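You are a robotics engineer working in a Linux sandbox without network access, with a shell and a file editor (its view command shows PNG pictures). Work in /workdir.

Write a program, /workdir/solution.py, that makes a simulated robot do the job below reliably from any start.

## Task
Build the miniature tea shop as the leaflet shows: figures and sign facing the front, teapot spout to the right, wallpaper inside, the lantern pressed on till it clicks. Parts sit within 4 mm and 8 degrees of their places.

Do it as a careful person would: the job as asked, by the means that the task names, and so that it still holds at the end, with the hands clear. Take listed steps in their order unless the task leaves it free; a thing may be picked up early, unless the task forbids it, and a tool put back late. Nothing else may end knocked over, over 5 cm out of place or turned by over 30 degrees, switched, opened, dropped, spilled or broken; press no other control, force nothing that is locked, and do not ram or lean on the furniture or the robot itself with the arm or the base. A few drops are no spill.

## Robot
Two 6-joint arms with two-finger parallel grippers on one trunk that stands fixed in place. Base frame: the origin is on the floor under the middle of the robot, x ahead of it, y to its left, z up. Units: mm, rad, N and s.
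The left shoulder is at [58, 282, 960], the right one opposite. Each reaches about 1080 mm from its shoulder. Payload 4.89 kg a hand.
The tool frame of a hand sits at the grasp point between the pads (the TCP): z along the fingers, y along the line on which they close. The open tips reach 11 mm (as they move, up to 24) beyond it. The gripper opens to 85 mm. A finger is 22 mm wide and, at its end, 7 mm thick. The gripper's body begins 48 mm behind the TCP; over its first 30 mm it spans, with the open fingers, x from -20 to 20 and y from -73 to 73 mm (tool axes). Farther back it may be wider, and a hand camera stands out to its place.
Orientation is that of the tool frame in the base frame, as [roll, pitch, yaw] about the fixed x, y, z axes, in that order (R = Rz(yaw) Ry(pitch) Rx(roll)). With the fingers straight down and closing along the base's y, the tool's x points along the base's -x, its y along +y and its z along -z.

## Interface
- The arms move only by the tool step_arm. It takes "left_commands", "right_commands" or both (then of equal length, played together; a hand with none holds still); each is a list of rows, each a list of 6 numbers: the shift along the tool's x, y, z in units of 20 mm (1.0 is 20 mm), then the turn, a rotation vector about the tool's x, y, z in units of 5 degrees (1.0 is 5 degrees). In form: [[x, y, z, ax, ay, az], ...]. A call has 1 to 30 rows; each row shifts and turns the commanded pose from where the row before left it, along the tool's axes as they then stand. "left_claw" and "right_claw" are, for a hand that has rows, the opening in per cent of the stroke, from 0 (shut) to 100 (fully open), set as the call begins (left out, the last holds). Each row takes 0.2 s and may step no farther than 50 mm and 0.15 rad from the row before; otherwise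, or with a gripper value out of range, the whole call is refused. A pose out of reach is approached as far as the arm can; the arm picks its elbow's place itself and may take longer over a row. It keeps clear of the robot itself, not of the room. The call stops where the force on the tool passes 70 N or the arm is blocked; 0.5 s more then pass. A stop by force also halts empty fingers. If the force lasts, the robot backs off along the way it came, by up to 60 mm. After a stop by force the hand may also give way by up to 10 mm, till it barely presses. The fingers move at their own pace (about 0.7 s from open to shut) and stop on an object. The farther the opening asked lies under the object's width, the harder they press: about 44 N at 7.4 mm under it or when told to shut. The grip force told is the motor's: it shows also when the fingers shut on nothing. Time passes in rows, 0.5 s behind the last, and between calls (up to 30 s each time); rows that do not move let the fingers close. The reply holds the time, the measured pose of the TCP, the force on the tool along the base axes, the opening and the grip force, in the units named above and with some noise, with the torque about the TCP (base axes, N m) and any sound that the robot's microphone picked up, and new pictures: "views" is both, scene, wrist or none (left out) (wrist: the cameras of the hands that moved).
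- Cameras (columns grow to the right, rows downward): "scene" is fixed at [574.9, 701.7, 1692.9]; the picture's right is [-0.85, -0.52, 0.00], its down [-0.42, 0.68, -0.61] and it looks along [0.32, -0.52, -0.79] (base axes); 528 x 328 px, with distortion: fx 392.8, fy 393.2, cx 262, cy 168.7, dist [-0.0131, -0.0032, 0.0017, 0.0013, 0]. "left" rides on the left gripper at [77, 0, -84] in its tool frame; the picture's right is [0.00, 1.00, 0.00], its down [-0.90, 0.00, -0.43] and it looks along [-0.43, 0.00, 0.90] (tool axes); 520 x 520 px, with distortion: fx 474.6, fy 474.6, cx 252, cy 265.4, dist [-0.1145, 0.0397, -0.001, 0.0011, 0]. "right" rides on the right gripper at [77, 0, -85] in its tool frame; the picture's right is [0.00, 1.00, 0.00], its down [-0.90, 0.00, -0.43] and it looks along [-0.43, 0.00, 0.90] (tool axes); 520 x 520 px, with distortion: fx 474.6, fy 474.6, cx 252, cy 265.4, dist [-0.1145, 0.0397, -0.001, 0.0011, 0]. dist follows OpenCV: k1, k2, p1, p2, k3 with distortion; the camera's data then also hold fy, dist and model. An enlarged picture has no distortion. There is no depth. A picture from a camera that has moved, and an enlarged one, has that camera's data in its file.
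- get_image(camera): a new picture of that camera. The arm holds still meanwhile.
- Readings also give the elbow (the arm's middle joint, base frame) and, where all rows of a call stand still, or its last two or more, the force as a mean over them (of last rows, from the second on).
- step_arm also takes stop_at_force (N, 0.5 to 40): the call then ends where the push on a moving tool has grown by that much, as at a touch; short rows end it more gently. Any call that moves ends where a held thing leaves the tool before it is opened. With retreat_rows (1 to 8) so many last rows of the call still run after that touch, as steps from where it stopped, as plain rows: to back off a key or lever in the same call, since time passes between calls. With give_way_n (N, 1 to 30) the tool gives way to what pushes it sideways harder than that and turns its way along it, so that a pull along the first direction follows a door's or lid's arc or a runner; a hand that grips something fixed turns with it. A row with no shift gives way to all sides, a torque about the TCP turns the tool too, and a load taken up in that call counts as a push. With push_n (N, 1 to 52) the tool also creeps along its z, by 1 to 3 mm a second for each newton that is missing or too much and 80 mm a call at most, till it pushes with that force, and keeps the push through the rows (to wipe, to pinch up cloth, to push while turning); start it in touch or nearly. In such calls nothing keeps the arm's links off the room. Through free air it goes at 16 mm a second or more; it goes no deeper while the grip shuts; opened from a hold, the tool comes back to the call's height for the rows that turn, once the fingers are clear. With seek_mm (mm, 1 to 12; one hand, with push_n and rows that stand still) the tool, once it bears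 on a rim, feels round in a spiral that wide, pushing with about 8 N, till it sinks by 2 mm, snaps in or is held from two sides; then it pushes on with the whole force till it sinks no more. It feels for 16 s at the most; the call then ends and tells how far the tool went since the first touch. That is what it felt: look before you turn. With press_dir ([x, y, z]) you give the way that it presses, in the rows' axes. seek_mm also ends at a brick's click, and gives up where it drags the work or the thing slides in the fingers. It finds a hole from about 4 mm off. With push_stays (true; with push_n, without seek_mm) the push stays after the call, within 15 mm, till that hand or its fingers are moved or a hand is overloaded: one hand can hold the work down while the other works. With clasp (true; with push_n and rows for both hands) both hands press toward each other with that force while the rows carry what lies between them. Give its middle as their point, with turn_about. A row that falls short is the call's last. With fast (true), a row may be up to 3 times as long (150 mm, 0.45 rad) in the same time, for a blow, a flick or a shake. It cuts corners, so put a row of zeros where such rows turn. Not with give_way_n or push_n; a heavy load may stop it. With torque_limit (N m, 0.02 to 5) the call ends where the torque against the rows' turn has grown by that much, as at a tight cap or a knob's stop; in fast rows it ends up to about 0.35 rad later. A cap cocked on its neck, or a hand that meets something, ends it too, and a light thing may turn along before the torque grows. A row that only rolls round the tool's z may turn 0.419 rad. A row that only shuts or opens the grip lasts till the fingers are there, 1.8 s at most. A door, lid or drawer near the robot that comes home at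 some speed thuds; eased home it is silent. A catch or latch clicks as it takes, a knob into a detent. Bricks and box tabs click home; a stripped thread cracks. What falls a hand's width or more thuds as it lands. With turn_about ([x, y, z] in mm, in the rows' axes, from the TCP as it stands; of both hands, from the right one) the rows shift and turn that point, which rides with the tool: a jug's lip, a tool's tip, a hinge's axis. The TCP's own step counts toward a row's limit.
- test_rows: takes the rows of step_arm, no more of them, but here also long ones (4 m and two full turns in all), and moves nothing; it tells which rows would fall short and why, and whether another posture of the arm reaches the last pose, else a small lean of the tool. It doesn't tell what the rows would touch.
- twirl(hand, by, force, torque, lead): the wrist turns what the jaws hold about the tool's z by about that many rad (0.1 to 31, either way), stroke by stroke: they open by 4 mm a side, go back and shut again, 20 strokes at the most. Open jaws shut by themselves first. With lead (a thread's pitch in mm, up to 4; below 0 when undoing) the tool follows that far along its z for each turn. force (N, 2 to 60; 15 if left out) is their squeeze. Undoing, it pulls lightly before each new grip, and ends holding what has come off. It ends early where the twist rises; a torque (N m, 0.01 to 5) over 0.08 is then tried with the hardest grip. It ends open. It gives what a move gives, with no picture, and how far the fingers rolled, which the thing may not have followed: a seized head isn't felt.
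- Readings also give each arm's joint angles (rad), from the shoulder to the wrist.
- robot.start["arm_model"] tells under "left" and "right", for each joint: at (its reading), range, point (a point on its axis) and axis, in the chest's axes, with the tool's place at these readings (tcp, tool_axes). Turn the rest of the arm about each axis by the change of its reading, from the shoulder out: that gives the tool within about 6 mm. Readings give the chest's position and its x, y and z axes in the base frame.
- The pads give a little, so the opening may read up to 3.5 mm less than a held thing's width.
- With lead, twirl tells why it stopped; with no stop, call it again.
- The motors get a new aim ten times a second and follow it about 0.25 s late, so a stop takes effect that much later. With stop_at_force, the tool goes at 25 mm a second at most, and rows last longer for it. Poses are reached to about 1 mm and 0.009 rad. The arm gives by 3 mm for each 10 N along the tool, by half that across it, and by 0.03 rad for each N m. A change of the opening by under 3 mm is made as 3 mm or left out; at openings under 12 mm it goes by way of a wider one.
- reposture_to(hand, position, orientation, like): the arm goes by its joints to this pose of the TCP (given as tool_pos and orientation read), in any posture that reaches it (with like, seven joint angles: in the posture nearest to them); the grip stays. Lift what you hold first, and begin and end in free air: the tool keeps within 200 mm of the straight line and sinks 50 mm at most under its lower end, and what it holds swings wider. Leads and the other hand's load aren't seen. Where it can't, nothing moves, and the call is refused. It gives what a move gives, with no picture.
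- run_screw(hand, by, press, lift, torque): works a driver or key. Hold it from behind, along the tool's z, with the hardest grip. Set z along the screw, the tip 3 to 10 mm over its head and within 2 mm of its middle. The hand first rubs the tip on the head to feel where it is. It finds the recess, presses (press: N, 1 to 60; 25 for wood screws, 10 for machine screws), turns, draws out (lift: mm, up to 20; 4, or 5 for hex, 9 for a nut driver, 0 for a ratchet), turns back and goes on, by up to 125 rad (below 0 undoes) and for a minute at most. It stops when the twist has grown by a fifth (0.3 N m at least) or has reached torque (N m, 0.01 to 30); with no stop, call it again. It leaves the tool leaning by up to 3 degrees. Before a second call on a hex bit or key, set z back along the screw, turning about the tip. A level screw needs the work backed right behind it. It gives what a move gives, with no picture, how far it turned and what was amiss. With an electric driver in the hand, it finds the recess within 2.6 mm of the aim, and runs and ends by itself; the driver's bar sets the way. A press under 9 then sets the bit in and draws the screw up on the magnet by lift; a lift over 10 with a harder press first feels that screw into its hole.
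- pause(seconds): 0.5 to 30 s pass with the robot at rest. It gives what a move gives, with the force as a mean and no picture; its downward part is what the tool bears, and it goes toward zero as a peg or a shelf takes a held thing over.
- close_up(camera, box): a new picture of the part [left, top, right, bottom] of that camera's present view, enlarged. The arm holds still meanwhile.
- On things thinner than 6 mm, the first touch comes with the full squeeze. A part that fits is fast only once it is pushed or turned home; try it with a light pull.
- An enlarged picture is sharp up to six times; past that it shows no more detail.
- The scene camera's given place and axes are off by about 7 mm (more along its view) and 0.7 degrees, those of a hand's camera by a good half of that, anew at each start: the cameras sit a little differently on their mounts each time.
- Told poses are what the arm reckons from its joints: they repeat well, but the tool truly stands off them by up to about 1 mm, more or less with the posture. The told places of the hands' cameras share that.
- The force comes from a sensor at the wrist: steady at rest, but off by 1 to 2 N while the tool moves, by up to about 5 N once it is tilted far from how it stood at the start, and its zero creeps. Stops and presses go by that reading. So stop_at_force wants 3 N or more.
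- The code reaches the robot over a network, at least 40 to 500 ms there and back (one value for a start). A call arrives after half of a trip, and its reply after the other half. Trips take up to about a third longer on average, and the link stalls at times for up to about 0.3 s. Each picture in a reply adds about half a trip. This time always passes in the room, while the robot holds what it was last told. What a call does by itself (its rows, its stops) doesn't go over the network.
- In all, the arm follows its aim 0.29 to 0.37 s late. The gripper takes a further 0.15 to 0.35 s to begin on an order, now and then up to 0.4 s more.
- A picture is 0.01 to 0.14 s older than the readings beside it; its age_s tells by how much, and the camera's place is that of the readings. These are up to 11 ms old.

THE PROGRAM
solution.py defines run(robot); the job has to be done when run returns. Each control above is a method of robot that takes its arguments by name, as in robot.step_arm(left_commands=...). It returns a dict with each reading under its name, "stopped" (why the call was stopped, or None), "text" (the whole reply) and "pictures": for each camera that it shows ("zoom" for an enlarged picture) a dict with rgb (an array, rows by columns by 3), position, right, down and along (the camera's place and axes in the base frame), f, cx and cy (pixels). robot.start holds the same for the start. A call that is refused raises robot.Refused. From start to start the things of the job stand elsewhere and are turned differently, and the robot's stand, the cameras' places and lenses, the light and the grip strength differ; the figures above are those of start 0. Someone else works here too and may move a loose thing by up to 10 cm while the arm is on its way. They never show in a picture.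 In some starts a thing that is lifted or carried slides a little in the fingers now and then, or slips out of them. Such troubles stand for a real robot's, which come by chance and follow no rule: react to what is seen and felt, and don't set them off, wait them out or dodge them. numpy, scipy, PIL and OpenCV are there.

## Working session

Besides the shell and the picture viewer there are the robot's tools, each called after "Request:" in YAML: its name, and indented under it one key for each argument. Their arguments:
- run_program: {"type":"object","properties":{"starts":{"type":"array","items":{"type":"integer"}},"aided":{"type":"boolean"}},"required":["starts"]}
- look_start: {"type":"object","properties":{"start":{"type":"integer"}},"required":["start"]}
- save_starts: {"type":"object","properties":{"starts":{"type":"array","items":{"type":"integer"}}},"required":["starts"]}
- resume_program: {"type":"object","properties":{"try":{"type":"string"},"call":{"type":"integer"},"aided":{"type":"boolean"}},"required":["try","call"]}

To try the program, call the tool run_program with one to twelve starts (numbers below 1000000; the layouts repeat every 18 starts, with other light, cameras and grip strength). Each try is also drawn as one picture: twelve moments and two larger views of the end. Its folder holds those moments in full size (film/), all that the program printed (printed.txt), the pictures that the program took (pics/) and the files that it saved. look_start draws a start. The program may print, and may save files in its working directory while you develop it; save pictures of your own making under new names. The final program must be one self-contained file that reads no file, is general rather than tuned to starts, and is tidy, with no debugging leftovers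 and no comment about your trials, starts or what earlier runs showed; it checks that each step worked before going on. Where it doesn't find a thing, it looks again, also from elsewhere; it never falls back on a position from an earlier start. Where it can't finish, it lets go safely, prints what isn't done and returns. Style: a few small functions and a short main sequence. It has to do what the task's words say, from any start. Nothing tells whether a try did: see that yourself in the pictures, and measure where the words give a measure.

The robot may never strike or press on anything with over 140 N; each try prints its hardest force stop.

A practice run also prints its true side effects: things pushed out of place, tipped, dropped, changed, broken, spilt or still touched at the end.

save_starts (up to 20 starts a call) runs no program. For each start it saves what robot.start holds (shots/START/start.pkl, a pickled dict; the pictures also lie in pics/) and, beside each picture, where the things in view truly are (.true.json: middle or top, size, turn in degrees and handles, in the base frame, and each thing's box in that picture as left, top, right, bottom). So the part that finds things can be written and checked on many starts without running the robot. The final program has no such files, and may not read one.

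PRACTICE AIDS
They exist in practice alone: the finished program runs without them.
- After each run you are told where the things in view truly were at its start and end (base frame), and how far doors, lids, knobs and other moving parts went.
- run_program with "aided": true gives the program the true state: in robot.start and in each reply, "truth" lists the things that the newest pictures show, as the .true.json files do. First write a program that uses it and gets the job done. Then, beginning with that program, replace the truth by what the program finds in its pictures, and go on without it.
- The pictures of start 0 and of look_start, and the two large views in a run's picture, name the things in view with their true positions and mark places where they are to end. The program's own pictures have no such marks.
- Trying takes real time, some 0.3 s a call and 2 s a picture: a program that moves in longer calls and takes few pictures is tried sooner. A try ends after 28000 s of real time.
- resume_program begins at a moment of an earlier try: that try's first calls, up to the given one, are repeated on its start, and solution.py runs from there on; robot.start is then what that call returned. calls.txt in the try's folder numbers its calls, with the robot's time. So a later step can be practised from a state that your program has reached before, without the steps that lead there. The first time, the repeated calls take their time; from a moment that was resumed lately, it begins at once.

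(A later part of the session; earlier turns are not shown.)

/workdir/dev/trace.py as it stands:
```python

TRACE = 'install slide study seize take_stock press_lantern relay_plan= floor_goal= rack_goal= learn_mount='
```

Request:
run_program:
  starts: [144,146,147,149,150,152,153,156,157,158,159,161]
  aided: true

```text
start 144: the program ran to its end; ended at 3197 s after 1071 calls; force stops 0; side effects: shop pot on the floor; shop bush on the floor; picture: runs/029_start144/film.png
truly, at the start (base frame, mm): miniature shop floor middle [908.0, 104.0, 755.0], turned -88.0 degrees; miniature dresser middle [1075.0, -378.0, 776.0], turned -174.0 degrees; miniature counter middle [1048.0, -241.0, 760.0], turned 111.0 degrees; miniature tea urn middle [807.0, -168.0, 767.0], turned 126.0 degrees; miniature teapot middle [817.0, -86.0, 753.0], turned -88.0 degrees; miniature cake middle [880.0, -304.0, 749.0], turned 0.0 degrees; miniature table middle [961.0, -322.0, 758.0], turned 159.0 degrees; miniature stool middle [749.0, -43.0, 753.0], turned 151.0 degrees; miniature plant pot middle [760.0, -108.0, 760.0], turned -93.0 degrees; miniature bush middle [970.0, -137.0, 762.0], turned -139.0 degrees; miniature lamp post middle [780.0, -332.0, 777.0], turned -126.0 degrees; small cat figure middle [692.0, -22.0, 769.0], turned -93.0 degrees; small frog figure middle [722.0, -167.0, 768.0], turned 19.0 degrees; small rabbit figure middle [676.0, -278.0, 775.0], turned -70.0 degrees; long miniature wall middle [1005.0, 434.0, 813.0], turned -103.0 degrees; short miniature wall middle [963.0, 516.0, 818.0], turned -103.0 degrees
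truly, at the end (base frame, mm): miniature shop floor middle [757.0, 147.0, 755.0], turned -102.0 degrees; miniature dresser middle [827.0, 213.0, 798.0], turned -101.0 degrees; miniature counter middle [764.0, 146.0, 782.0], turned -101.0 degrees; miniature tea urn middle [795.0, 58.0, 789.0], turned 25.0 degrees; miniature teapot middle [771.0, 183.0, 806.0], turned -137.0 degrees; miniature cake middle [756.0, 109.0, 802.0], turned -109.0 degrees; miniature table middle [711.0, 220.0, 780.0], turned -62.0 degrees; miniature stool middle [702.0, 175.0, 775.0], turned -94.0 degrees; miniature stool middle [720.0, 265.0, 775.0], turned 49.0 degrees; miniature plant pot middle [93.0, 276.0, 20.0], turned 121.0 degrees; miniature lamp post middle [672.0, 51.0, 799.0], turned 133.0 degrees; small cat figure middle [808.0, 137.0, 791.0], turned -92.0 degrees; small frog figure middle [720.0, 265.0, 808.0], turned -103.0 degrees; small rabbit figure middle [702.0, 175.0, 815.0], turned -102.0 degrees; long miniature wall middle [838.0, 131.0, 811.0], turned -102.0 degrees; short miniature wall middle [824.0, 262.0, 816.0], turned -12.0 degrees
Mishap: the right hand was stopped on its way (stopped in row 5 (right hand): the held thing left the tool; the commanded pose is now the measured one).
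Mishap: the left hand was stopped on its way (injected drop).
Mishap: the left hand was stopped on its way (injected drop).
Mishap: there is no way to get at the short wall.
Mishap: there is no way to get at the short wall.
Mishap: there is no way to get at the short wall.
Mishap: there is no way to get at the short wall.
Stopped: there is no way to get at the short wall. Not fitted: awning, short wall, sign.

start 146: the program ran to its end; ended at 1987 s after 696 calls; force stops 0; side effects: none; picture: runs/029_start146/film.png
truly, at the start (base frame, mm): miniature shop floor middle [820.0, 47.0, 755.0], turned -30.0 degrees; miniature dresser middle [664.0, -407.0, 776.0], turned 6.0 degrees; miniature counter middle [995.0, -298.0, 760.0], turned 78.0 degrees; miniature tea urn middle [903.0, -366.0, 767.0], turned 113.0 degrees; miniature teapot middle [926.0, -166.0, 753.0], turned -65.0 degrees; miniature cake middle [827.0, -453.0, 749.0], turned -62.0 degrees; miniature table middle [857.0, -157.0, 758.0], turned -60.0 degrees; miniature stool middle [818.0, -312.0, 753.0], turned -89.0 degrees; miniature stool middle [836.0, -239.0, 753.0], turned -71.0 degrees; miniature plant pot middle [756.0, -203.0, 760.0], turned -114.0 degrees; miniature bush middle [919.0, -296.0, 762.0], turned 67.0 degrees; miniature lamp post middle [758.0, -421.0, 777.0], turned 115.0 degrees; small cat figure middle [658.0, -149.0, 769.0], turned 58.0 degrees; small frog figure middle [674.0, -264.0, 768.0], turned -92.0 degrees; small rabbit figure middle [676.0, -345.0, 775.0], turned -133.0 degrees; long miniature wall middle [984.0, 417.0, 813.0], turned -80.0 degrees
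truly, at the end (base frame, mm): miniature shop floor middle [792.0, 106.0, 755.0], turned -2.0 degrees; miniature dresser middle [716.0, 155.0, 800.0], turned -2.0 degrees; miniature counter middle [792.0, 111.0, 782.0], turned -3.0 degrees; miniature tea urn middle [864.0, 140.0, 792.0], turned -99.0 degrees; miniature teapot middle [754.0, 113.0, 806.0], turned -2.0 degrees; miniature cake middle [830.0, 109.0, 802.0], turned 158.0 degrees; miniature table middle [727.0, 49.0, 780.0], turned -54.0 degrees; miniature stool middle [773.0, 46.0, 775.0], turned -91.0 degrees; miniature stool middle [682.0, 50.0, 775.0], turned -74.0 degrees; miniature plant pot middle [842.0, 39.0, 782.0], turned 35.0 degrees; miniature bush middle [841.0, 39.0, 815.0], turned 139.0 degrees; miniature lamp post middle [902.0, 36.0, 799.0], turned -28.0 degrees; small cat figure middle [790.0, 146.0, 795.0], turned 0.0 degrees; small frog figure middle [682.0, 50.0, 808.0], turned -4.0 degrees; small rabbit figure middle [774.0, 46.0, 815.0], turned -3.0 degrees; long miniature wall middle [819.0, 198.0, 783.0], turned -13.0 degrees
Mishap: the left hand was stopped on its way (injected drop).
Mishap: there is no way to get at the long wall.
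Mishap: there is no way to get at the long wall.
Mishap: there is no way to get at the long wall.
Mishap: there is no way to get at the long wall.
Stopped: there is no way to get at the long wall. Not fitted: awning, long wall, short wall, short wall, sign.

start 147: the program ran to its end; ended at 3823 s after 1240 calls; force stops 0; side effects: none; picture: runs/029_start147/film.png
truly, at the start (base frame, mm): miniature shop floor middle [897.0, 149.0, 755.0], turned -91.0 degrees; miniature dresser middle [1085.0, -312.0, 776.0], turned -65.0 degrees; miniature counter middle [808.0, -151.0, 760.0], turned -119.0 degrees; miniature tea urn middle [700.0, 90.0, 767.0], turned -45.0 degrees; miniature teapot middle [875.0, -49.0, 753.0], turned -79.0 degrees; miniature cake middle [968.0, -187.0, 749.0], turned 153.0 degrees; miniature table middle [965.0, -77.0, 758.0], turned 126.0 degrees; miniature stool middle [671.0, 155.0, 753.0], turned 160.0 degrees; miniature stool middle [760.0, 114.0, 753.0], turned -140.0 degrees; miniature plant pot middle [821.0, -37.0, 760.0], turned -5.0 degrees; miniature bush middle [678.0, 29.0, 762.0], turned -93.0 degrees; miniature lamp post middle [936.0, -327.0, 777.0], turned -9.0 degrees; small cat figure middle [671.0, -47.0, 769.0], turned -55.0 degrees; small frog figure middle [674.0, -148.0, 768.0], turned -88.0 degrees; small rabbit figure middle [759.0, -309.0, 775.0], turned -119.0 degrees; long miniature wall middle [986.0, 473.0, 813.0], turned -92.0 degrees
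truly, at the end (base frame, mm): miniature shop floor middle [833.0, 133.0, 755.0], turned -91.0 degrees; miniature counter middle [839.0, 133.0, 782.0], turned -91.0 degrees; miniature tea urn middle [886.0, 52.0, 789.0], turned 49.0 degrees; miniature teapot middle [839.0, 171.0, 806.0], turned -92.0 degrees; miniature cake middle [838.0, 95.0, 802.0], turned 172.0 degrees; miniature table middle [774.0, 196.0, 780.0], turned 101.0 degrees; miniature stool middle [775.0, 242.0, 775.0], turned 68.0 degrees; miniature plant pot middle [768.0, 82.0, 782.0], turned -156.0 degrees; miniature bush middle [769.0, 82.0, 815.0], turned 167.0 degrees; miniature lamp post middle [767.0, 22.0, 799.0], turned -100.0 degrees; small cat figure middle [885.0, 131.0, 791.0], turned -88.0 degrees; small frog figure middle [775.0, 242.0, 808.0], turned -94.0 degrees; small rabbit figure middle [774.0, 150.0, 815.0], turned -92.0 degrees; long miniature wall middle [915.0, 131.0, 811.0], turned -91.0 degrees; short miniature wall middle [877.0, 258.0, 816.0], turned -2.0 degrees; short miniature wall middle [872.0, 6.0, 816.0], turned 179.0 degrees
Mishap: the fingers did not close on the floor.
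Mishap: the left hand was stopped on its way (injected drop).
Mishap: the left hand was stopped on its way (injected drop).
Mishap: the left hand was stopped on its way (stopped in row 6 (left hand): the held thing left the tool; the commanded pose is now the measured one).
Mishap: the left hand was stopped on its way (injected drop).
Mishap: out of place: cat, dresser.
Mishap: not found: cat, dresser.
Mishap: not found: cat, dresser.
Mishap: not found: cat, dresser.
Stopped: not found: cat, dresser. Not fitted: cat, dresser, awning, sign.

start 149: the program ran to its end; ended at 3547 s after 1202 calls; force stops 0; side effects: shop lamp on the floor; shop lantern on the floor; picture: runs/029_start149/film.png
truly, at the start (base frame, mm): miniature shop floor middle [919.0, 31.0, 755.0], turned -90.0 degrees; miniature dresser middle [988.0, -189.0, 776.0], turned 27.0 degrees; miniature counter middle [691.0, -52.0, 760.0], turned 155.0 degrees; miniature tea urn middle [876.0, -477.0, 767.0], turned -15.0 degrees; miniature teapot middle [884.0, -171.0, 753.0], turned 8.0 degrees; miniature cake middle [793.0, -108.0, 749.0], turned -90.0 degrees; miniature table middle [754.0, 122.0, 758.0], turned -38.0 degrees; miniature stool middle [776.0, -198.0, 753.0], turned 170.0 degrees; miniature stool middle [940.0, -243.0, 753.0], turned 101.0 degrees; miniature plant pot middle [825.0, -200.0, 760.0], turned -85.0 degrees; miniature bush middle [938.0, -300.0, 762.0], turned -14.0 degrees; miniature lamp post middle [721.0, -353.0, 777.0], turned 121.0 degrees; small cat figure middle [671.0, -144.0, 769.0], turned 164.0 degrees; small frog figure middle [663.0, -207.0, 768.0], turned 128.0 degrees; small rabbit figure middle [652.0, -297.0, 775.0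], turned -89.0 degrees; long miniature wall middle [969.0, 406.0, 813.0], turned -78.0 degrees
truly, at the end (base frame, mm): miniature shop floor middle [731.0, 31.0, 755.0], turned -89.0 degrees; miniature dresser middle [785.0, 110.0, 798.0], turned -89.0 degrees; miniature counter middle [737.0, 31.0, 782.0], turned -89.0 degrees; miniature tea urn middle [787.0, -49.0, 789.0], turned -104.0 degrees; miniature teapot middle [736.0, 68.0, 806.0], turned -89.0 degrees; miniature cake middle [738.0, -8.0, 802.0], turned -179.0 degrees; miniature table middle [671.0, 92.0, 780.0], turned -127.0 degrees; miniature stool middle [670.0, 138.0, 775.0], turned -102.0 degrees; miniature plant pot middle [668.0, -22.0, 782.0], turned -173.0 degrees; miniature bush middle [668.0, -22.0, 815.0], turned -103.0 degrees; small cat figure middle [783.0, 32.0, 791.0], turned -89.0 degrees; small frog figure middle [670.0, 138.0, 808.0], turned -91.0 degrees; small rabbit figure middle [671.0, 46.0, 815.0], turned -90.0 degrees; long miniature wall middle [813.0, 32.0, 811.0], turned -89.0 degrees; short miniature wall middle [771.0, 157.0, 816.0], turned 1.0 degrees; short miniature wall middle [928.0, 462.0, 818.0], turned 102.0 degrees
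Mishap: the left hand was stopped on its way (injected drop).
Mishap: the left hand was stopped on its way (injected drop).
Mishap: out of place: lantern, lamp post.
Mishap: not found: lamp post, lantern.
Mishap: not found: lamp post, lantern.
Mishap: not found: lamp post, lantern.
Stopped: not found: lamp post, lantern. Not fitted: lamp post, lantern, awning, short wall, sign.

start 150: the program did not end by itself; ended at 671 s after 235 calls; force stops 0; side effects: none; picture: runs/029_start150/film.png
truly, at the start (base frame, mm): miniature shop floor middle [856.0, 49.0, 755.0], turned -156.0 degrees; miniature dresser middle [802.0, -354.0, 776.0], turned -93.0 degrees; miniature counter middle [1017.0, -221.0, 760.0], turned 109.0 degrees; miniature tea urn middle [846.0, -133.0, 767.0], turned -97.0 degrees; miniature teapot middle [932.0, -228.0, 753.0], turned -74.0 degrees; miniature cake middle [720.0, -439.0, 749.0], turned -146.0 degrees; miniature table middle [936.0, -319.0, 758.0], turned -78.0 degrees; miniature stool middle [835.0, -212.0, 753.0], turned 156.0 degrees; miniature stool middle [881.0, -350.0, 753.0], turned 174.0 degrees; miniature plant pot middle [655.0, -49.0, 760.0], turned -94.0 degrees; miniature bush middle [663.0, -363.0, 762.0], turned -85.0 degrees; miniature lamp post middle [1025.0, -319.0, 777.0], turned -37.0 degrees; small cat figure middle [661.0, -139.0, 769.0], turned -89.0 degrees; small frog figure middle [678.0, -258.0, 768.0], turned -75.0 degrees; small rabbit figure middle [776.0, -228.0, 775.0], turned -72.0 degrees; long miniature wall middle [1048.0, 400.0, 813.0], turned -70.0 degrees
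truly, at the end (base frame, mm): miniature shop floor middle [796.0, 65.0, 755.0], turned -170.0 degrees; miniature counter middle [976.0, -152.0, 755.0], turned 127.0 degrees; miniature tea urn middle [726.0, -3.0, 789.0], turned 122.0 degrees; miniature teapot middle [932.0, -228.0, 753.0], turned -74.0 degrees; miniature cake middle [720.0, -439.0, 749.0], turned -146.0 degrees; miniature table middle [936.0, -319.0, 758.0], turned -78.0 degrees; miniature stool middle [835.0, -212.0, 753.0], turned 156.0 degrees; miniature stool middle [881.0, -350.0, 753.0], turned 174.0 degrees; miniature plant pot middle [745.0, -286.0, 760.0], turned -89.0 degrees; miniature bush middle [663.0, -363.0, 762.0], turned -85.0 degrees; miniature lamp post middle [1025.0, -319.0, 777.0], turned -37.0 degrees; small cat figure middle [805.0, 13.0, 791.0], turned -170.0 degrees; small frog figure middle [678.0, -258.0, 768.0], turned -75.0 degrees; small rabbit figure middle [776.0, -228.0, 775.0], turned -72.0 degrees; long miniature wall middle [1048.0, 400.0, 813.0], turned -70.0 degrees; short miniature wall middle [968.0, 446.0, 818.0], turned -70.0 degrees
Mishap: the right hand was stopped on its way (injected drop).

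start 152: the program ran to its end; ended at 2332 s after 791 calls; force stops 0; side effects: none; picture: runs/029_start152/film.png
truly, at the start (base frame, mm): miniature shop floor middle [883.0, 47.0, 755.0], turned -88.0 degrees; miniature dresser middle [891.0, -352.0, 776.0], turned -160.0 degrees; miniature counter middle [849.0, -467.0, 760.0], turned -56.0 degrees; miniature tea urn middle [857.0, -161.0, 767.0], turned -23.0 degrees; miniature teapot middle [888.0, -232.0, 753.0], turned -80.0 degrees; miniature cake middle [1023.0, -88.0, 749.0], turned 79.0 degrees; miniature table middle [984.0, -161.0, 758.0], turned 86.0 degrees; miniature stool middle [718.0, -222.0, 753.0], turned -167.0 degrees; miniature stool middle [774.0, -268.0, 753.0], turned -16.0 degrees; miniature plant pot middle [794.0, -183.0, 760.0], turned -9.0 degrees; miniature bush middle [1011.0, -248.0, 762.0], turned 141.0 degrees; miniature lamp post middle [734.0, -27.0, 777.0], turned -98.0 degrees; small cat figure middle [668.0, -104.0, 769.0], turned -76.0 degrees; small frog figure middle [658.0, -189.0, 768.0], turned -116.0 degrees; small rabbit figure middle [756.0, -388.0, 775.0], turned -67.0 degrees; long miniature wall middle [995.0, 374.0, 813.0], turned -95.0 degrees
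truly, at the end (base frame, mm): miniature shop floor middle [744.0, 77.0, 755.0], turned -88.0 degrees; miniature dresser middle [796.0, 157.0, 798.0], turned -88.0 degrees; miniature counter middle [750.0, 77.0, 782.0], turned 93.0 degrees; miniature tea urn middle [802.0, -1.0, 789.0], turned -111.0 degrees; miniature teapot middle [749.0, 115.0, 806.0], turned -88.0 degrees; miniature cake middle [752.0, 40.0, 802.0], turned 142.0 degrees; miniature table middle [682.0, 136.0, 780.0], turned -171.0 degrees; miniature stool middle [680.0, 183.0, 775.0], turned 90.0 degrees; miniature stool middle [684.0, 91.0, 775.0], turned -103.0 degrees; miniature plant pot middle [682.0, 22.0, 782.0], turned -97.0 degrees; miniature bush middle [682.0, 22.0, 815.0], turned -146.0 degrees; miniature lamp post middle [685.0, -37.0, 799.0], turned 174.0 degrees; small cat figure middle [796.0, 79.0, 791.0], turned -88.0 degrees; small frog figure middle [679.0, 182.0, 808.0], turned -89.0 degrees; small rabbit figure middle [684.0, 90.0, 815.0], turned -89.0 degrees; long miniature wall middle [855.0, 112.0, 814.0], turned -89.0 degrees
Mishap: the right hand was stopped on its way (injected drop).
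Mishap: the left hand was stopped on its way (injected drop).
Mishap: the long wall is not where it was.
Mishap: the long wall is not where it was.
Mishap: the long wall is not where it was.
Mishap: the long wall is not where it was.
Stopped: the long wall is not where it was. Not fitted: awning, long wall, short wall, short wall, sign.

start 153: the program did not end by itself; ended at 757 s after 247 calls; force stops 0; side effects: none; picture: runs/029_start153/film.png
truly, at the start (base frame, mm): miniature shop floor middle [889.0, -6.0, 755.0], turned -91.0 degrees; miniature dresser middle [830.0, -489.0, 776.0], turned 76.0 degrees; miniature counter middle [739.0, -524.0, 760.0], turned -79.0 degrees; miniature tea urn middle [674.0, -129.0, 767.0], turned 170.0 degrees; miniature teapot middle [877.0, -269.0, 753.0], turned -81.0 degrees; miniature cake middle [980.0, -302.0, 749.0], turned -17.0 degrees; miniature table middle [733.0, 26.0, 758.0], turned 125.0 degrees; miniature stool middle [904.0, -213.0, 753.0], turned 67.0 degrees; miniature stool middle [743.0, -411.0, 753.0], turned -160.0 degrees; miniature plant pot middle [755.0, -209.0, 760.0], turned -87.0 degrees; miniature bush middle [666.0, -38.0, 762.0], turned -20.0 degrees; miniature lamp post middle [892.0, -344.0, 777.0], turned -158.0 degrees; small cat figure middle [801.0, -305.0, 769.0], turned -79.0 degrees; small frog figure middle [680.0, -306.0, 768.0], turned -79.0 degrees; small rabbit figure middle [665.0, -374.0, 775.0], turned -80.0 degrees; long miniature wall middle [1003.0, 312.0, 813.0], turned -91.0 degrees
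truly, at the end (base frame, mm): miniature shop floor middle [762.0, 9.0, 755.0], turned -91.0 degrees; miniature dresser middle [728.0, -246.0, 752.0], turned -121.0 degrees; miniature counter middle [739.0, -524.0, 760.0], turned -79.0 degrees; miniature teapot middle [877.0, -269.0, 753.0], turned -81.0 degrees; miniature cake middle [980.0, -302.0, 749.0], turned -17.0 degrees; miniature table middle [733.0, 227.0, 758.0], turned 126.0 degrees; miniature stool middle [904.0, -213.0, 753.0], turned 67.0 degrees; miniature stool middle [743.0, -411.0, 753.0], turned -160.0 degrees; miniature plant pot middle [743.0, -198.0, 760.0], turned -120.0 degrees; miniature bush middle [836.0, -176.0, 762.0], turned -17.0 degrees; miniature lamp post middle [892.0, -344.0, 777.0], turned -158.0 degrees; small frog figure middle [680.0, -306.0, 768.0], turned -79.0 degrees; small rabbit figure middle [665.0, -374.0, 775.0], turned -80.0 degrees; long miniature wall middle [1003.0, 312.0, 813.0], turned -91.0 degrees; short miniature wall middle [944.0, 383.0, 818.0], turned -91.0 degrees; short miniature wall middle [942.0, 243.0, 818.0], turned -91.0 degrees
Mishap: the right hand was stopped on its way (injected drop).

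start 156: the program ran to its end; ended at 2108 s after 766 calls; force stops 0; side effects: none; picture: runs/029_start156/film.png
truly, at the start (base frame, mm): miniature shop floor middle [903.0, 55.0, 755.0], turned -175.0 degrees; miniature dresser middle [738.0, -434.0, 776.0], turned 26.0 degrees; miniature counter middle [973.0, -154.0, 760.0], turned -99.0 degrees; miniature tea urn middle [647.0, 38.0, 767.0], turned -13.0 degrees; miniature teapot middle [959.0, -251.0, 753.0], turned 140.0 degrees; miniature cake middle [893.0, -293.0, 749.0], turned -73.0 degrees; miniature table middle [807.0, -187.0, 758.0], turned 28.0 degrees; miniature stool middle [701.0, 39.0, 753.0], turned 74.0 degrees; miniature stool middle [810.0, -420.0, 753.0], turned 68.0 degrees; miniature plant pot middle [818.0, -88.0, 760.0], turned -93.0 degrees; miniature bush middle [911.0, -106.0, 762.0], turned -111.0 degrees; miniature lamp post middle [797.0, -355.0, 777.0], turned -83.0 degrees; small cat figure middle [669.0, -144.0, 769.0], turned -89.0 degrees; small frog figure middle [681.0, -200.0, 768.0], turned -90.0 degrees; small rabbit figure middle [650.0, -291.0, 775.0], turned -79.0 degrees; long miniature wall middle [948.0, 400.0, 813.0], turned -99.0 degrees
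truly, at the end (base frame, mm): miniature shop floor middle [791.0, 53.0, 755.0], turned -162.0 degrees; miniature dresser middle [882.0, 26.0, 798.0], turned -162.0 degrees; miniature counter middle [793.0, 48.0, 782.0], turned -162.0 degrees; miniature tea urn middle [732.0, -23.0, 789.0], turned -175.0 degrees; miniature teapot middle [829.0, 60.0, 806.0], turned -162.0 degrees; miniature cake middle [757.0, 35.0, 802.0], turned 145.0 degrees; miniature table middle [831.0, 129.0, 780.0], turned -110.0 degrees; miniature stool middle [787.0, 115.0, 775.0], turned -88.0 degrees; miniature stool middle [875.0, 144.0, 775.0], turned -67.0 degrees; miniature plant pot middle [722.0, 98.0, 782.0], turned 130.0 degrees; miniature bush middle [722.0, 98.0, 815.0], turned -23.0 degrees; miniature lamp post middle [664.0, 79.0, 799.0], turned 146.0 degrees; small cat figure middle [807.0, 4.0, 791.0], turned -162.0 degrees; small frog figure middle [875.0, 144.0, 808.0], turned -164.0 degrees; small rabbit figure middle [787.0, 116.0, 815.0], turned -162.0 degrees; long miniature wall middle [817.0, -25.0, 811.0], turned -162.0 degrees
Mishap: the left hand was stopped on its way (injected drop).
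Mishap: there is no grip that brings the short wall to its seat.
Mishap: there is no grip that brings the short wall to its seat.
Mishap: there is no grip that brings the short wall to its seat.
Mishap: there is no grip that brings the short wall to its seat.
Stopped: there is no grip that brings the short wall to its seat. Not fitted: awning, short wall, short wall, sign.

start 157: the program ran to its end; ended at 1958 s after 639 calls; force stops 0; side effects: none; picture: runs/029_start157/film.png
truly, at the start (base frame, mm): miniature shop floor middle [857.0, 111.0, 755.0], turned -85.0 degrees; miniature dresser middle [980.0, -302.0, 776.0], turned 123.0 degrees; miniature counter middle [937.0, -82.0, 760.0], turned -176.0 degrees; miniature tea urn middle [805.0, -209.0, 767.0], turned -108.0 degrees; miniature teapot middle [864.0, -141.0, 753.0], turned -94.0 degrees; miniature cake middle [842.0, -433.0, 749.0], turned 69.0 degrees; miniature table middle [1005.0, -162.0, 758.0], turned -85.0 degrees; miniature stool middle [670.0, 49.0, 753.0], turned 25.0 degrees; miniature stool middle [870.0, -350.0, 753.0], turned 172.0 degrees; miniature plant pot middle [730.0, -103.0, 760.0], turned -115.0 degrees; miniature bush middle [715.0, -327.0, 762.0], turned -65.0 degrees; miniature lamp post middle [933.0, -219.0, 777.0], turned 1.0 degrees; small cat figure middle [720.0, -172.0, 769.0], turned -73.0 degrees; small frog figure middle [670.0, -113.0, 768.0], turned -171.0 degrees; small rabbit figure middle [685.0, -254.0, 775.0], turned -170.0 degrees; long miniature wall middle [909.0, 456.0, 813.0], turned -74.0 degrees
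truly, at the end (base frame, mm): miniature shop floor middle [787.0, 83.0, 755.0], turned -85.0 degrees; miniature dresser middle [836.0, 165.0, 798.0], turned -86.0 degrees; miniature counter middle [793.0, 83.0, 782.0], turned -85.0 degrees; miniature tea urn middle [849.0, 8.0, 789.0], turned 167.0 degrees; miniature teapot middle [789.0, 121.0, 806.0], turned -85.0 degrees; miniature cake middle [796.0, 46.0, 802.0], turned -15.0 degrees; miniature table middle [722.0, 139.0, 780.0], turned -14.0 degrees; miniature plant pot middle [728.0, 26.0, 782.0], turned 130.0 degrees; miniature bush middle [728.0, 26.0, 815.0], turned -151.0 degrees; miniature lamp post middle [733.0, -35.0, 799.0], turned 151.0 degrees; small cat figure middle [840.0, 87.0, 791.0], turned -85.0 degrees; small frog figure middle [719.0, 185.0, 808.0], turned -86.0 degrees; small rabbit figure middle [727.0, 94.0, 815.0], turned -86.0 degrees; long miniature wall middle [974.0, 371.0, 762.0], turned -80.0 degrees; short miniature wall middle [833.0, 507.0, 818.0], turned -74.0 degrees; short miniature wall middle [870.0, 372.0, 818.0], turned -74.0 degrees
Mishap: the left hand was stopped on its way (injected drop).
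Mishap: there is no way to get at the long wall.
Mishap: there is no way to get at the long wall.
Mishap: there is no way to get at the long wall.
Mishap: there is no way to get at the long wall.
Stopped: there is no way to get at the long wall. Not fitted: awning, long wall, short wall, short wall, sign.

start 158: the program ran to its end; ended at 3268 s after 1081 calls; force stops 0; side effects: none; picture: runs/029_start158/film.png
truly, at the start (base frame, mm): miniature shop floor middle [818.0, 94.0, 755.0], turned 96.0 degrees; miniature dresser middle [933.0, -306.0, 776.0], turned 46.0 degrees; miniature counter middle [992.0, -185.0, 760.0], turned -167.0 degrees; miniature tea urn middle [965.0, -90.0, 767.0], turned 106.0 degrees; miniature teapot middle [835.0, -213.0, 753.0], turned -113.0 degrees; miniature cake middle [833.0, -377.0, 749.0], turned 146.0 degrees; miniature table middle [1010.0, -310.0, 758.0], turned -117.0 degrees; miniature stool middle [649.0, 76.0, 753.0], turned -119.0 degrees; miniature stool middle [941.0, -367.0, 753.0], turned -3.0 degrees; miniature plant pot middle [805.0, -114.0, 760.0], turned -99.0 degrees; miniature bush middle [730.0, -311.0, 762.0], turned -152.0 degrees; miniature lamp post middle [762.0, -384.0, 777.0], turned -10.0 degrees; small cat figure middle [669.0, -85.0, 769.0], turned -73.0 degrees; small frog figure middle [687.0, -192.0, 768.0], turned -71.0 degrees; small rabbit figure middle [761.0, -184.0, 775.0], turned -117.0 degrees; long miniature wall middle [994.0, 439.0, 813.0], turned -83.0 degrees
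truly, at the end (base frame, mm): miniature shop floor middle [759.0, 97.0, 755.0], turned 97.0 degrees; miniature dresser middle [714.0, 13.0, 798.0], turned 96.0 degrees; miniature counter middle [753.0, 96.0, 782.0], turned 97.0 degrees; miniature tea urn middle [695.0, 170.0, 789.0], turned 23.0 degrees; miniature teapot middle [759.0, 59.0, 806.0], turned 97.0 degrees; miniature cake middle [749.0, 134.0, 802.0], turned -117.0 degrees; miniature table middle [826.0, 43.0, 780.0], turned -145.0 degrees; miniature stool middle [821.0, 89.0, 775.0], turned -18.0 degrees; miniature plant pot middle [816.0, 156.0, 782.0], turned -96.0 degrees; miniature bush middle [816.0, 156.0, 815.0], turned 73.0 degrees; miniature lamp post middle [809.0, 216.0, 799.0], turned -173.0 degrees; small cat figure middle [707.0, 91.0, 791.0], turned 97.0 degrees; small frog figure middle [832.0, -3.0, 808.0], turned 99.0 degrees; small rabbit figure middle [821.0, 89.0, 815.0], turned 96.0 degrees; long miniature wall middle [678.0, 86.0, 811.0], turned 97.0 degrees; short miniature wall middle [952.0, 474.0, 818.0], turned 99.0 degrees
Mishap: something is in the way to the floor.
Mishap: the left hand was stopped on its way (injected drop).
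Mishap: the short wall does not go into its place.
Mishap: the short wall does not go into its place.
Mishap: there is no grip that brings the short wall to its seat.
Mishap: there is no grip that brings the short wall to its seat.
Stopped: there is no grip that brings the short wall to its seat. Not fitted: awning, short wall, short wall, sign.

start 159: the program ran to its end; ended at 3348 s after 1077 calls; force stops 0; side effects: shop frog on the floor; picture: runs/029_start159/film.png
truly, at the start (base frame, mm): miniature shop floor middle [876.0, 155.0, 755.0], turned -89.0 degrees; miniature dresser middle [1000.0, -32.0, 776.0], turned -148.0 degrees; miniature counter middle [983.0, -134.0, 760.0], turned 1.0 degrees; miniature tea urn middle [1067.0, 250.0, 767.0], turned 123.0 degrees; miniature teapot middle [837.0, -153.0, 753.0], turned -102.0 degrees; miniature cake middle [983.0, -226.0, 749.0], turned -135.0 degrees; miniature table middle [805.0, -282.0, 758.0], turned -125.0 degrees; miniature stool middle [1038.0, -242.0, 753.0], turned -55.0 degrees; miniature stool middle [672.0, 100.0, 753.0], turned 92.0 degrees; miniature plant pot middle [848.0, -68.0, 760.0], turned -83.0 degrees; miniature bush middle [775.0, -91.0, 762.0], turned 67.0 degrees; miniature lamp post middle [874.0, -283.0, 777.0], turned 4.0 degrees; small cat figure middle [697.0, 17.0, 769.0], turned -91.0 degrees; small frog figure middle [664.0, -45.0, 768.0], turned -65.0 degrees; small rabbit figure middle [674.0, -233.0, 775.0], turned -86.0 degrees; long miniature wall middle [933.0, 522.0, 813.0], turned -78.0 degrees
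truly, at the end (base frame, mm): miniature shop floor middle [805.0, 111.0, 755.0], turned -75.0 degrees; miniature dresser middle [837.0, 200.0, 798.0], turned -75.0 degrees; miniature counter middle [811.0, 112.0, 782.0], turned 105.0 degrees; miniature tea urn middle [879.0, 48.0, 789.0], turned 2.0 degrees; miniature teapot middle [801.0, 149.0, 806.0], turned -75.0 degrees; miniature cake middle [821.0, 76.0, 802.0], turned -176.0 degrees; small cat figure middle [855.0, 124.0, 791.0], turned -70.0 degrees; long miniature wall middle [884.0, 133.0, 811.0], turned -75.0 degrees; short miniature wall middle [921.0, 580.0, 818.0], turned 102.0 degrees; short miniature wall middle [889.0, 441.0, 818.0], turned -78.0 degrees; striped awning middle [721.0, 446.0, 745.0], turned -90.0 degrees; shop sign middle [816.0, 497.0, 772.0], turned -78.0 degrees
Mishap: the right hand was stopped on its way (injected drop).
Mishap: the cake is not where it was.
Mishap: the left hand was stopped on its way (injected drop).
Mishap: out of place: frog, stool.
Mishap: not found: frog.
Mishap: not found: frog.
Mishap: not found: frog.
Stopped: not found: frog. Not fitted: stool, frog, awning, short wall, short wall, sign.

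start 161: the program did not end by itself; ended at 683 s after 232 calls; force stops 0; side effects: none; picture: runs/029_start161/film.png
truly, at the start (base frame, mm): miniature shop floor middle [827.0, 21.0, 755.0], turned -12.0 degrees; miniature dresser middle [910.0, -367.0, 776.0], turned 105.0 degrees; miniature counter middle [950.0, -209.0, 760.0], turned -85.0 degrees; miniature tea urn middle [633.0, -65.0, 767.0], turned -125.0 degrees; miniature teapot middle [754.0, -167.0, 753.0], turned -103.0 degrees; miniature cake middle [1033.0, -251.0, 749.0], turned -153.0 degrees; miniature table middle [1037.0, -94.0, 758.0], turned 117.0 degrees; miniature stool middle [646.0, -369.0, 753.0], turned 169.0 degrees; miniature stool middle [798.0, -306.0, 753.0], turned -78.0 degrees; miniature plant pot middle [833.0, -176.0, 760.0], turned -108.0 degrees; miniature bush middle [630.0, 64.0, 762.0], turned 107.0 degrees; miniature lamp post middle [701.0, -449.0, 777.0], turned -35.0 degrees; small cat figure middle [794.0, -253.0, 769.0], turned -69.0 degrees; small frog figure middle [695.0, -214.0, 768.0], turned -77.0 degrees; small rabbit figure middle [656.0, -294.0, 775.0], turned 172.0 degrees; long miniature wall middle [980.0, 357.0, 813.0], turned -112.0 degrees
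truly, at the end (base frame, mm): miniature shop floor middle [759.0, 67.0, 755.0], turned 1.0 degrees; miniature dresser middle [680.0, 120.0, 798.0], turned 1.0 degrees; miniature counter middle [845.0, -85.0, 755.0], turned 6.0 degrees; miniature tea urn middle [838.0, 123.0, 789.0], turned -128.0 degrees; miniature teapot middle [754.0, -167.0, 753.0], turned -103.0 degrees; miniature cake middle [1033.0, -251.0, 749.0], turned -153.0 degrees; miniature table middle [1037.0, -94.0, 758.0], turned 117.0 degrees; miniature stool middle [798.0, -306.0, 753.0], turned -78.0 degrees; miniature plant pot middle [833.0, -176.0, 760.0], turned -108.0 degrees; miniature bush middle [673.0, -119.0, 762.0], turned 106.0 degrees; miniature lamp post middle [701.0, -449.0, 777.0], turned -35.0 degrees; small cat figure middle [757.0, 119.0, 791.0], turned 2.0 degrees; small frog figure middle [695.0, -214.0, 768.0], turned -77.0 degrees; small rabbit figure middle [656.0, -294.0, 775.0], turned 172.0 degrees; long miniature wall middle [980.0, 357.0, 813.0], turned -112.0 degrees; short miniature wall middle [950.0, 444.0, 818.0], turned -112.0 degrees
Mishap: the right hand was stopped on its way (stopped in row 16 (right hand): the held thing left the tool; the commanded pose is now the measured one).
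```

```bash
cd /workdir; ls; ls src dev; wc -l src/*; cat dev/build.sh; ls -d runs/* 2>/dev/null | tail -5; free -g
```

```text
__pycache__
dev
pics
runs
shots
solution.py
src
src_c2
src_c3
src_c5
src_c7
src_c9
start0
tmp
dev:
build.sh
debug.py
dry.py
e1.py
e2.py
e3.py
e4.py
e5.py
e6.py
e7.py
ed.py
ev.py
geo.py
lay.py
leaf.py
lg.sh
lib0.py
lib1.py
mont.py
pick.py
q.py
q2.py
show.py
side.py
sum.py
t.py
t1.py
t10.py
t11.py
t12.py
t13.py
t14.py
t15.py
t16.py
t17.py
t18.py
t19.py
t2.py
t20.py
t21.py
t22.py
t23.py
t24.py
t25.py
t26.py
t27.py
t28.py
t29.py
t3.py
t30.py
t31.py
t32.py
t33.py
t34.py
t35.py
t36.py
t37.py
t38.py
t39.py
t4.py
t40.py
t41.py
t42.py
t5.py
t6.py
t7.py
t8.py
t9.py
trace.py

src:
00_head.py
10_models.py
20_vision.py
25_search.py
27_hunt.py
30_arm.py
40_plan.py
45_rescue.py
50_shop.py
    83 src/00_head.py
   265 src/10_models.py
   212 src/20_vision.py
   151 src/25_search.py
    93 src/27_hunt.py
   140 src/30_arm.py
   230 src/40_plan.py
   114 src/45_rescue.py
   749 src/50_shop.py
  2037 total
#!/bin/bash
# build.sh            -> final file;  build.sh dev [experiment.py] -> with the logging harness
cd /workdir; cat src/*.py > solution.py
if [ "$1" = dev ]; then cat dev/trace.py dev/debug.py $2 >> solution.py; fi
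python -m py_compile solution.py
runs/029_start156
runs/029_start157
runs/029_start158
runs/029_start159
runs/029_start161
               total        used        free      shared  buff/cache   available
Mem:               3           0           3           0           0           3
Swap:              0           0           0
```

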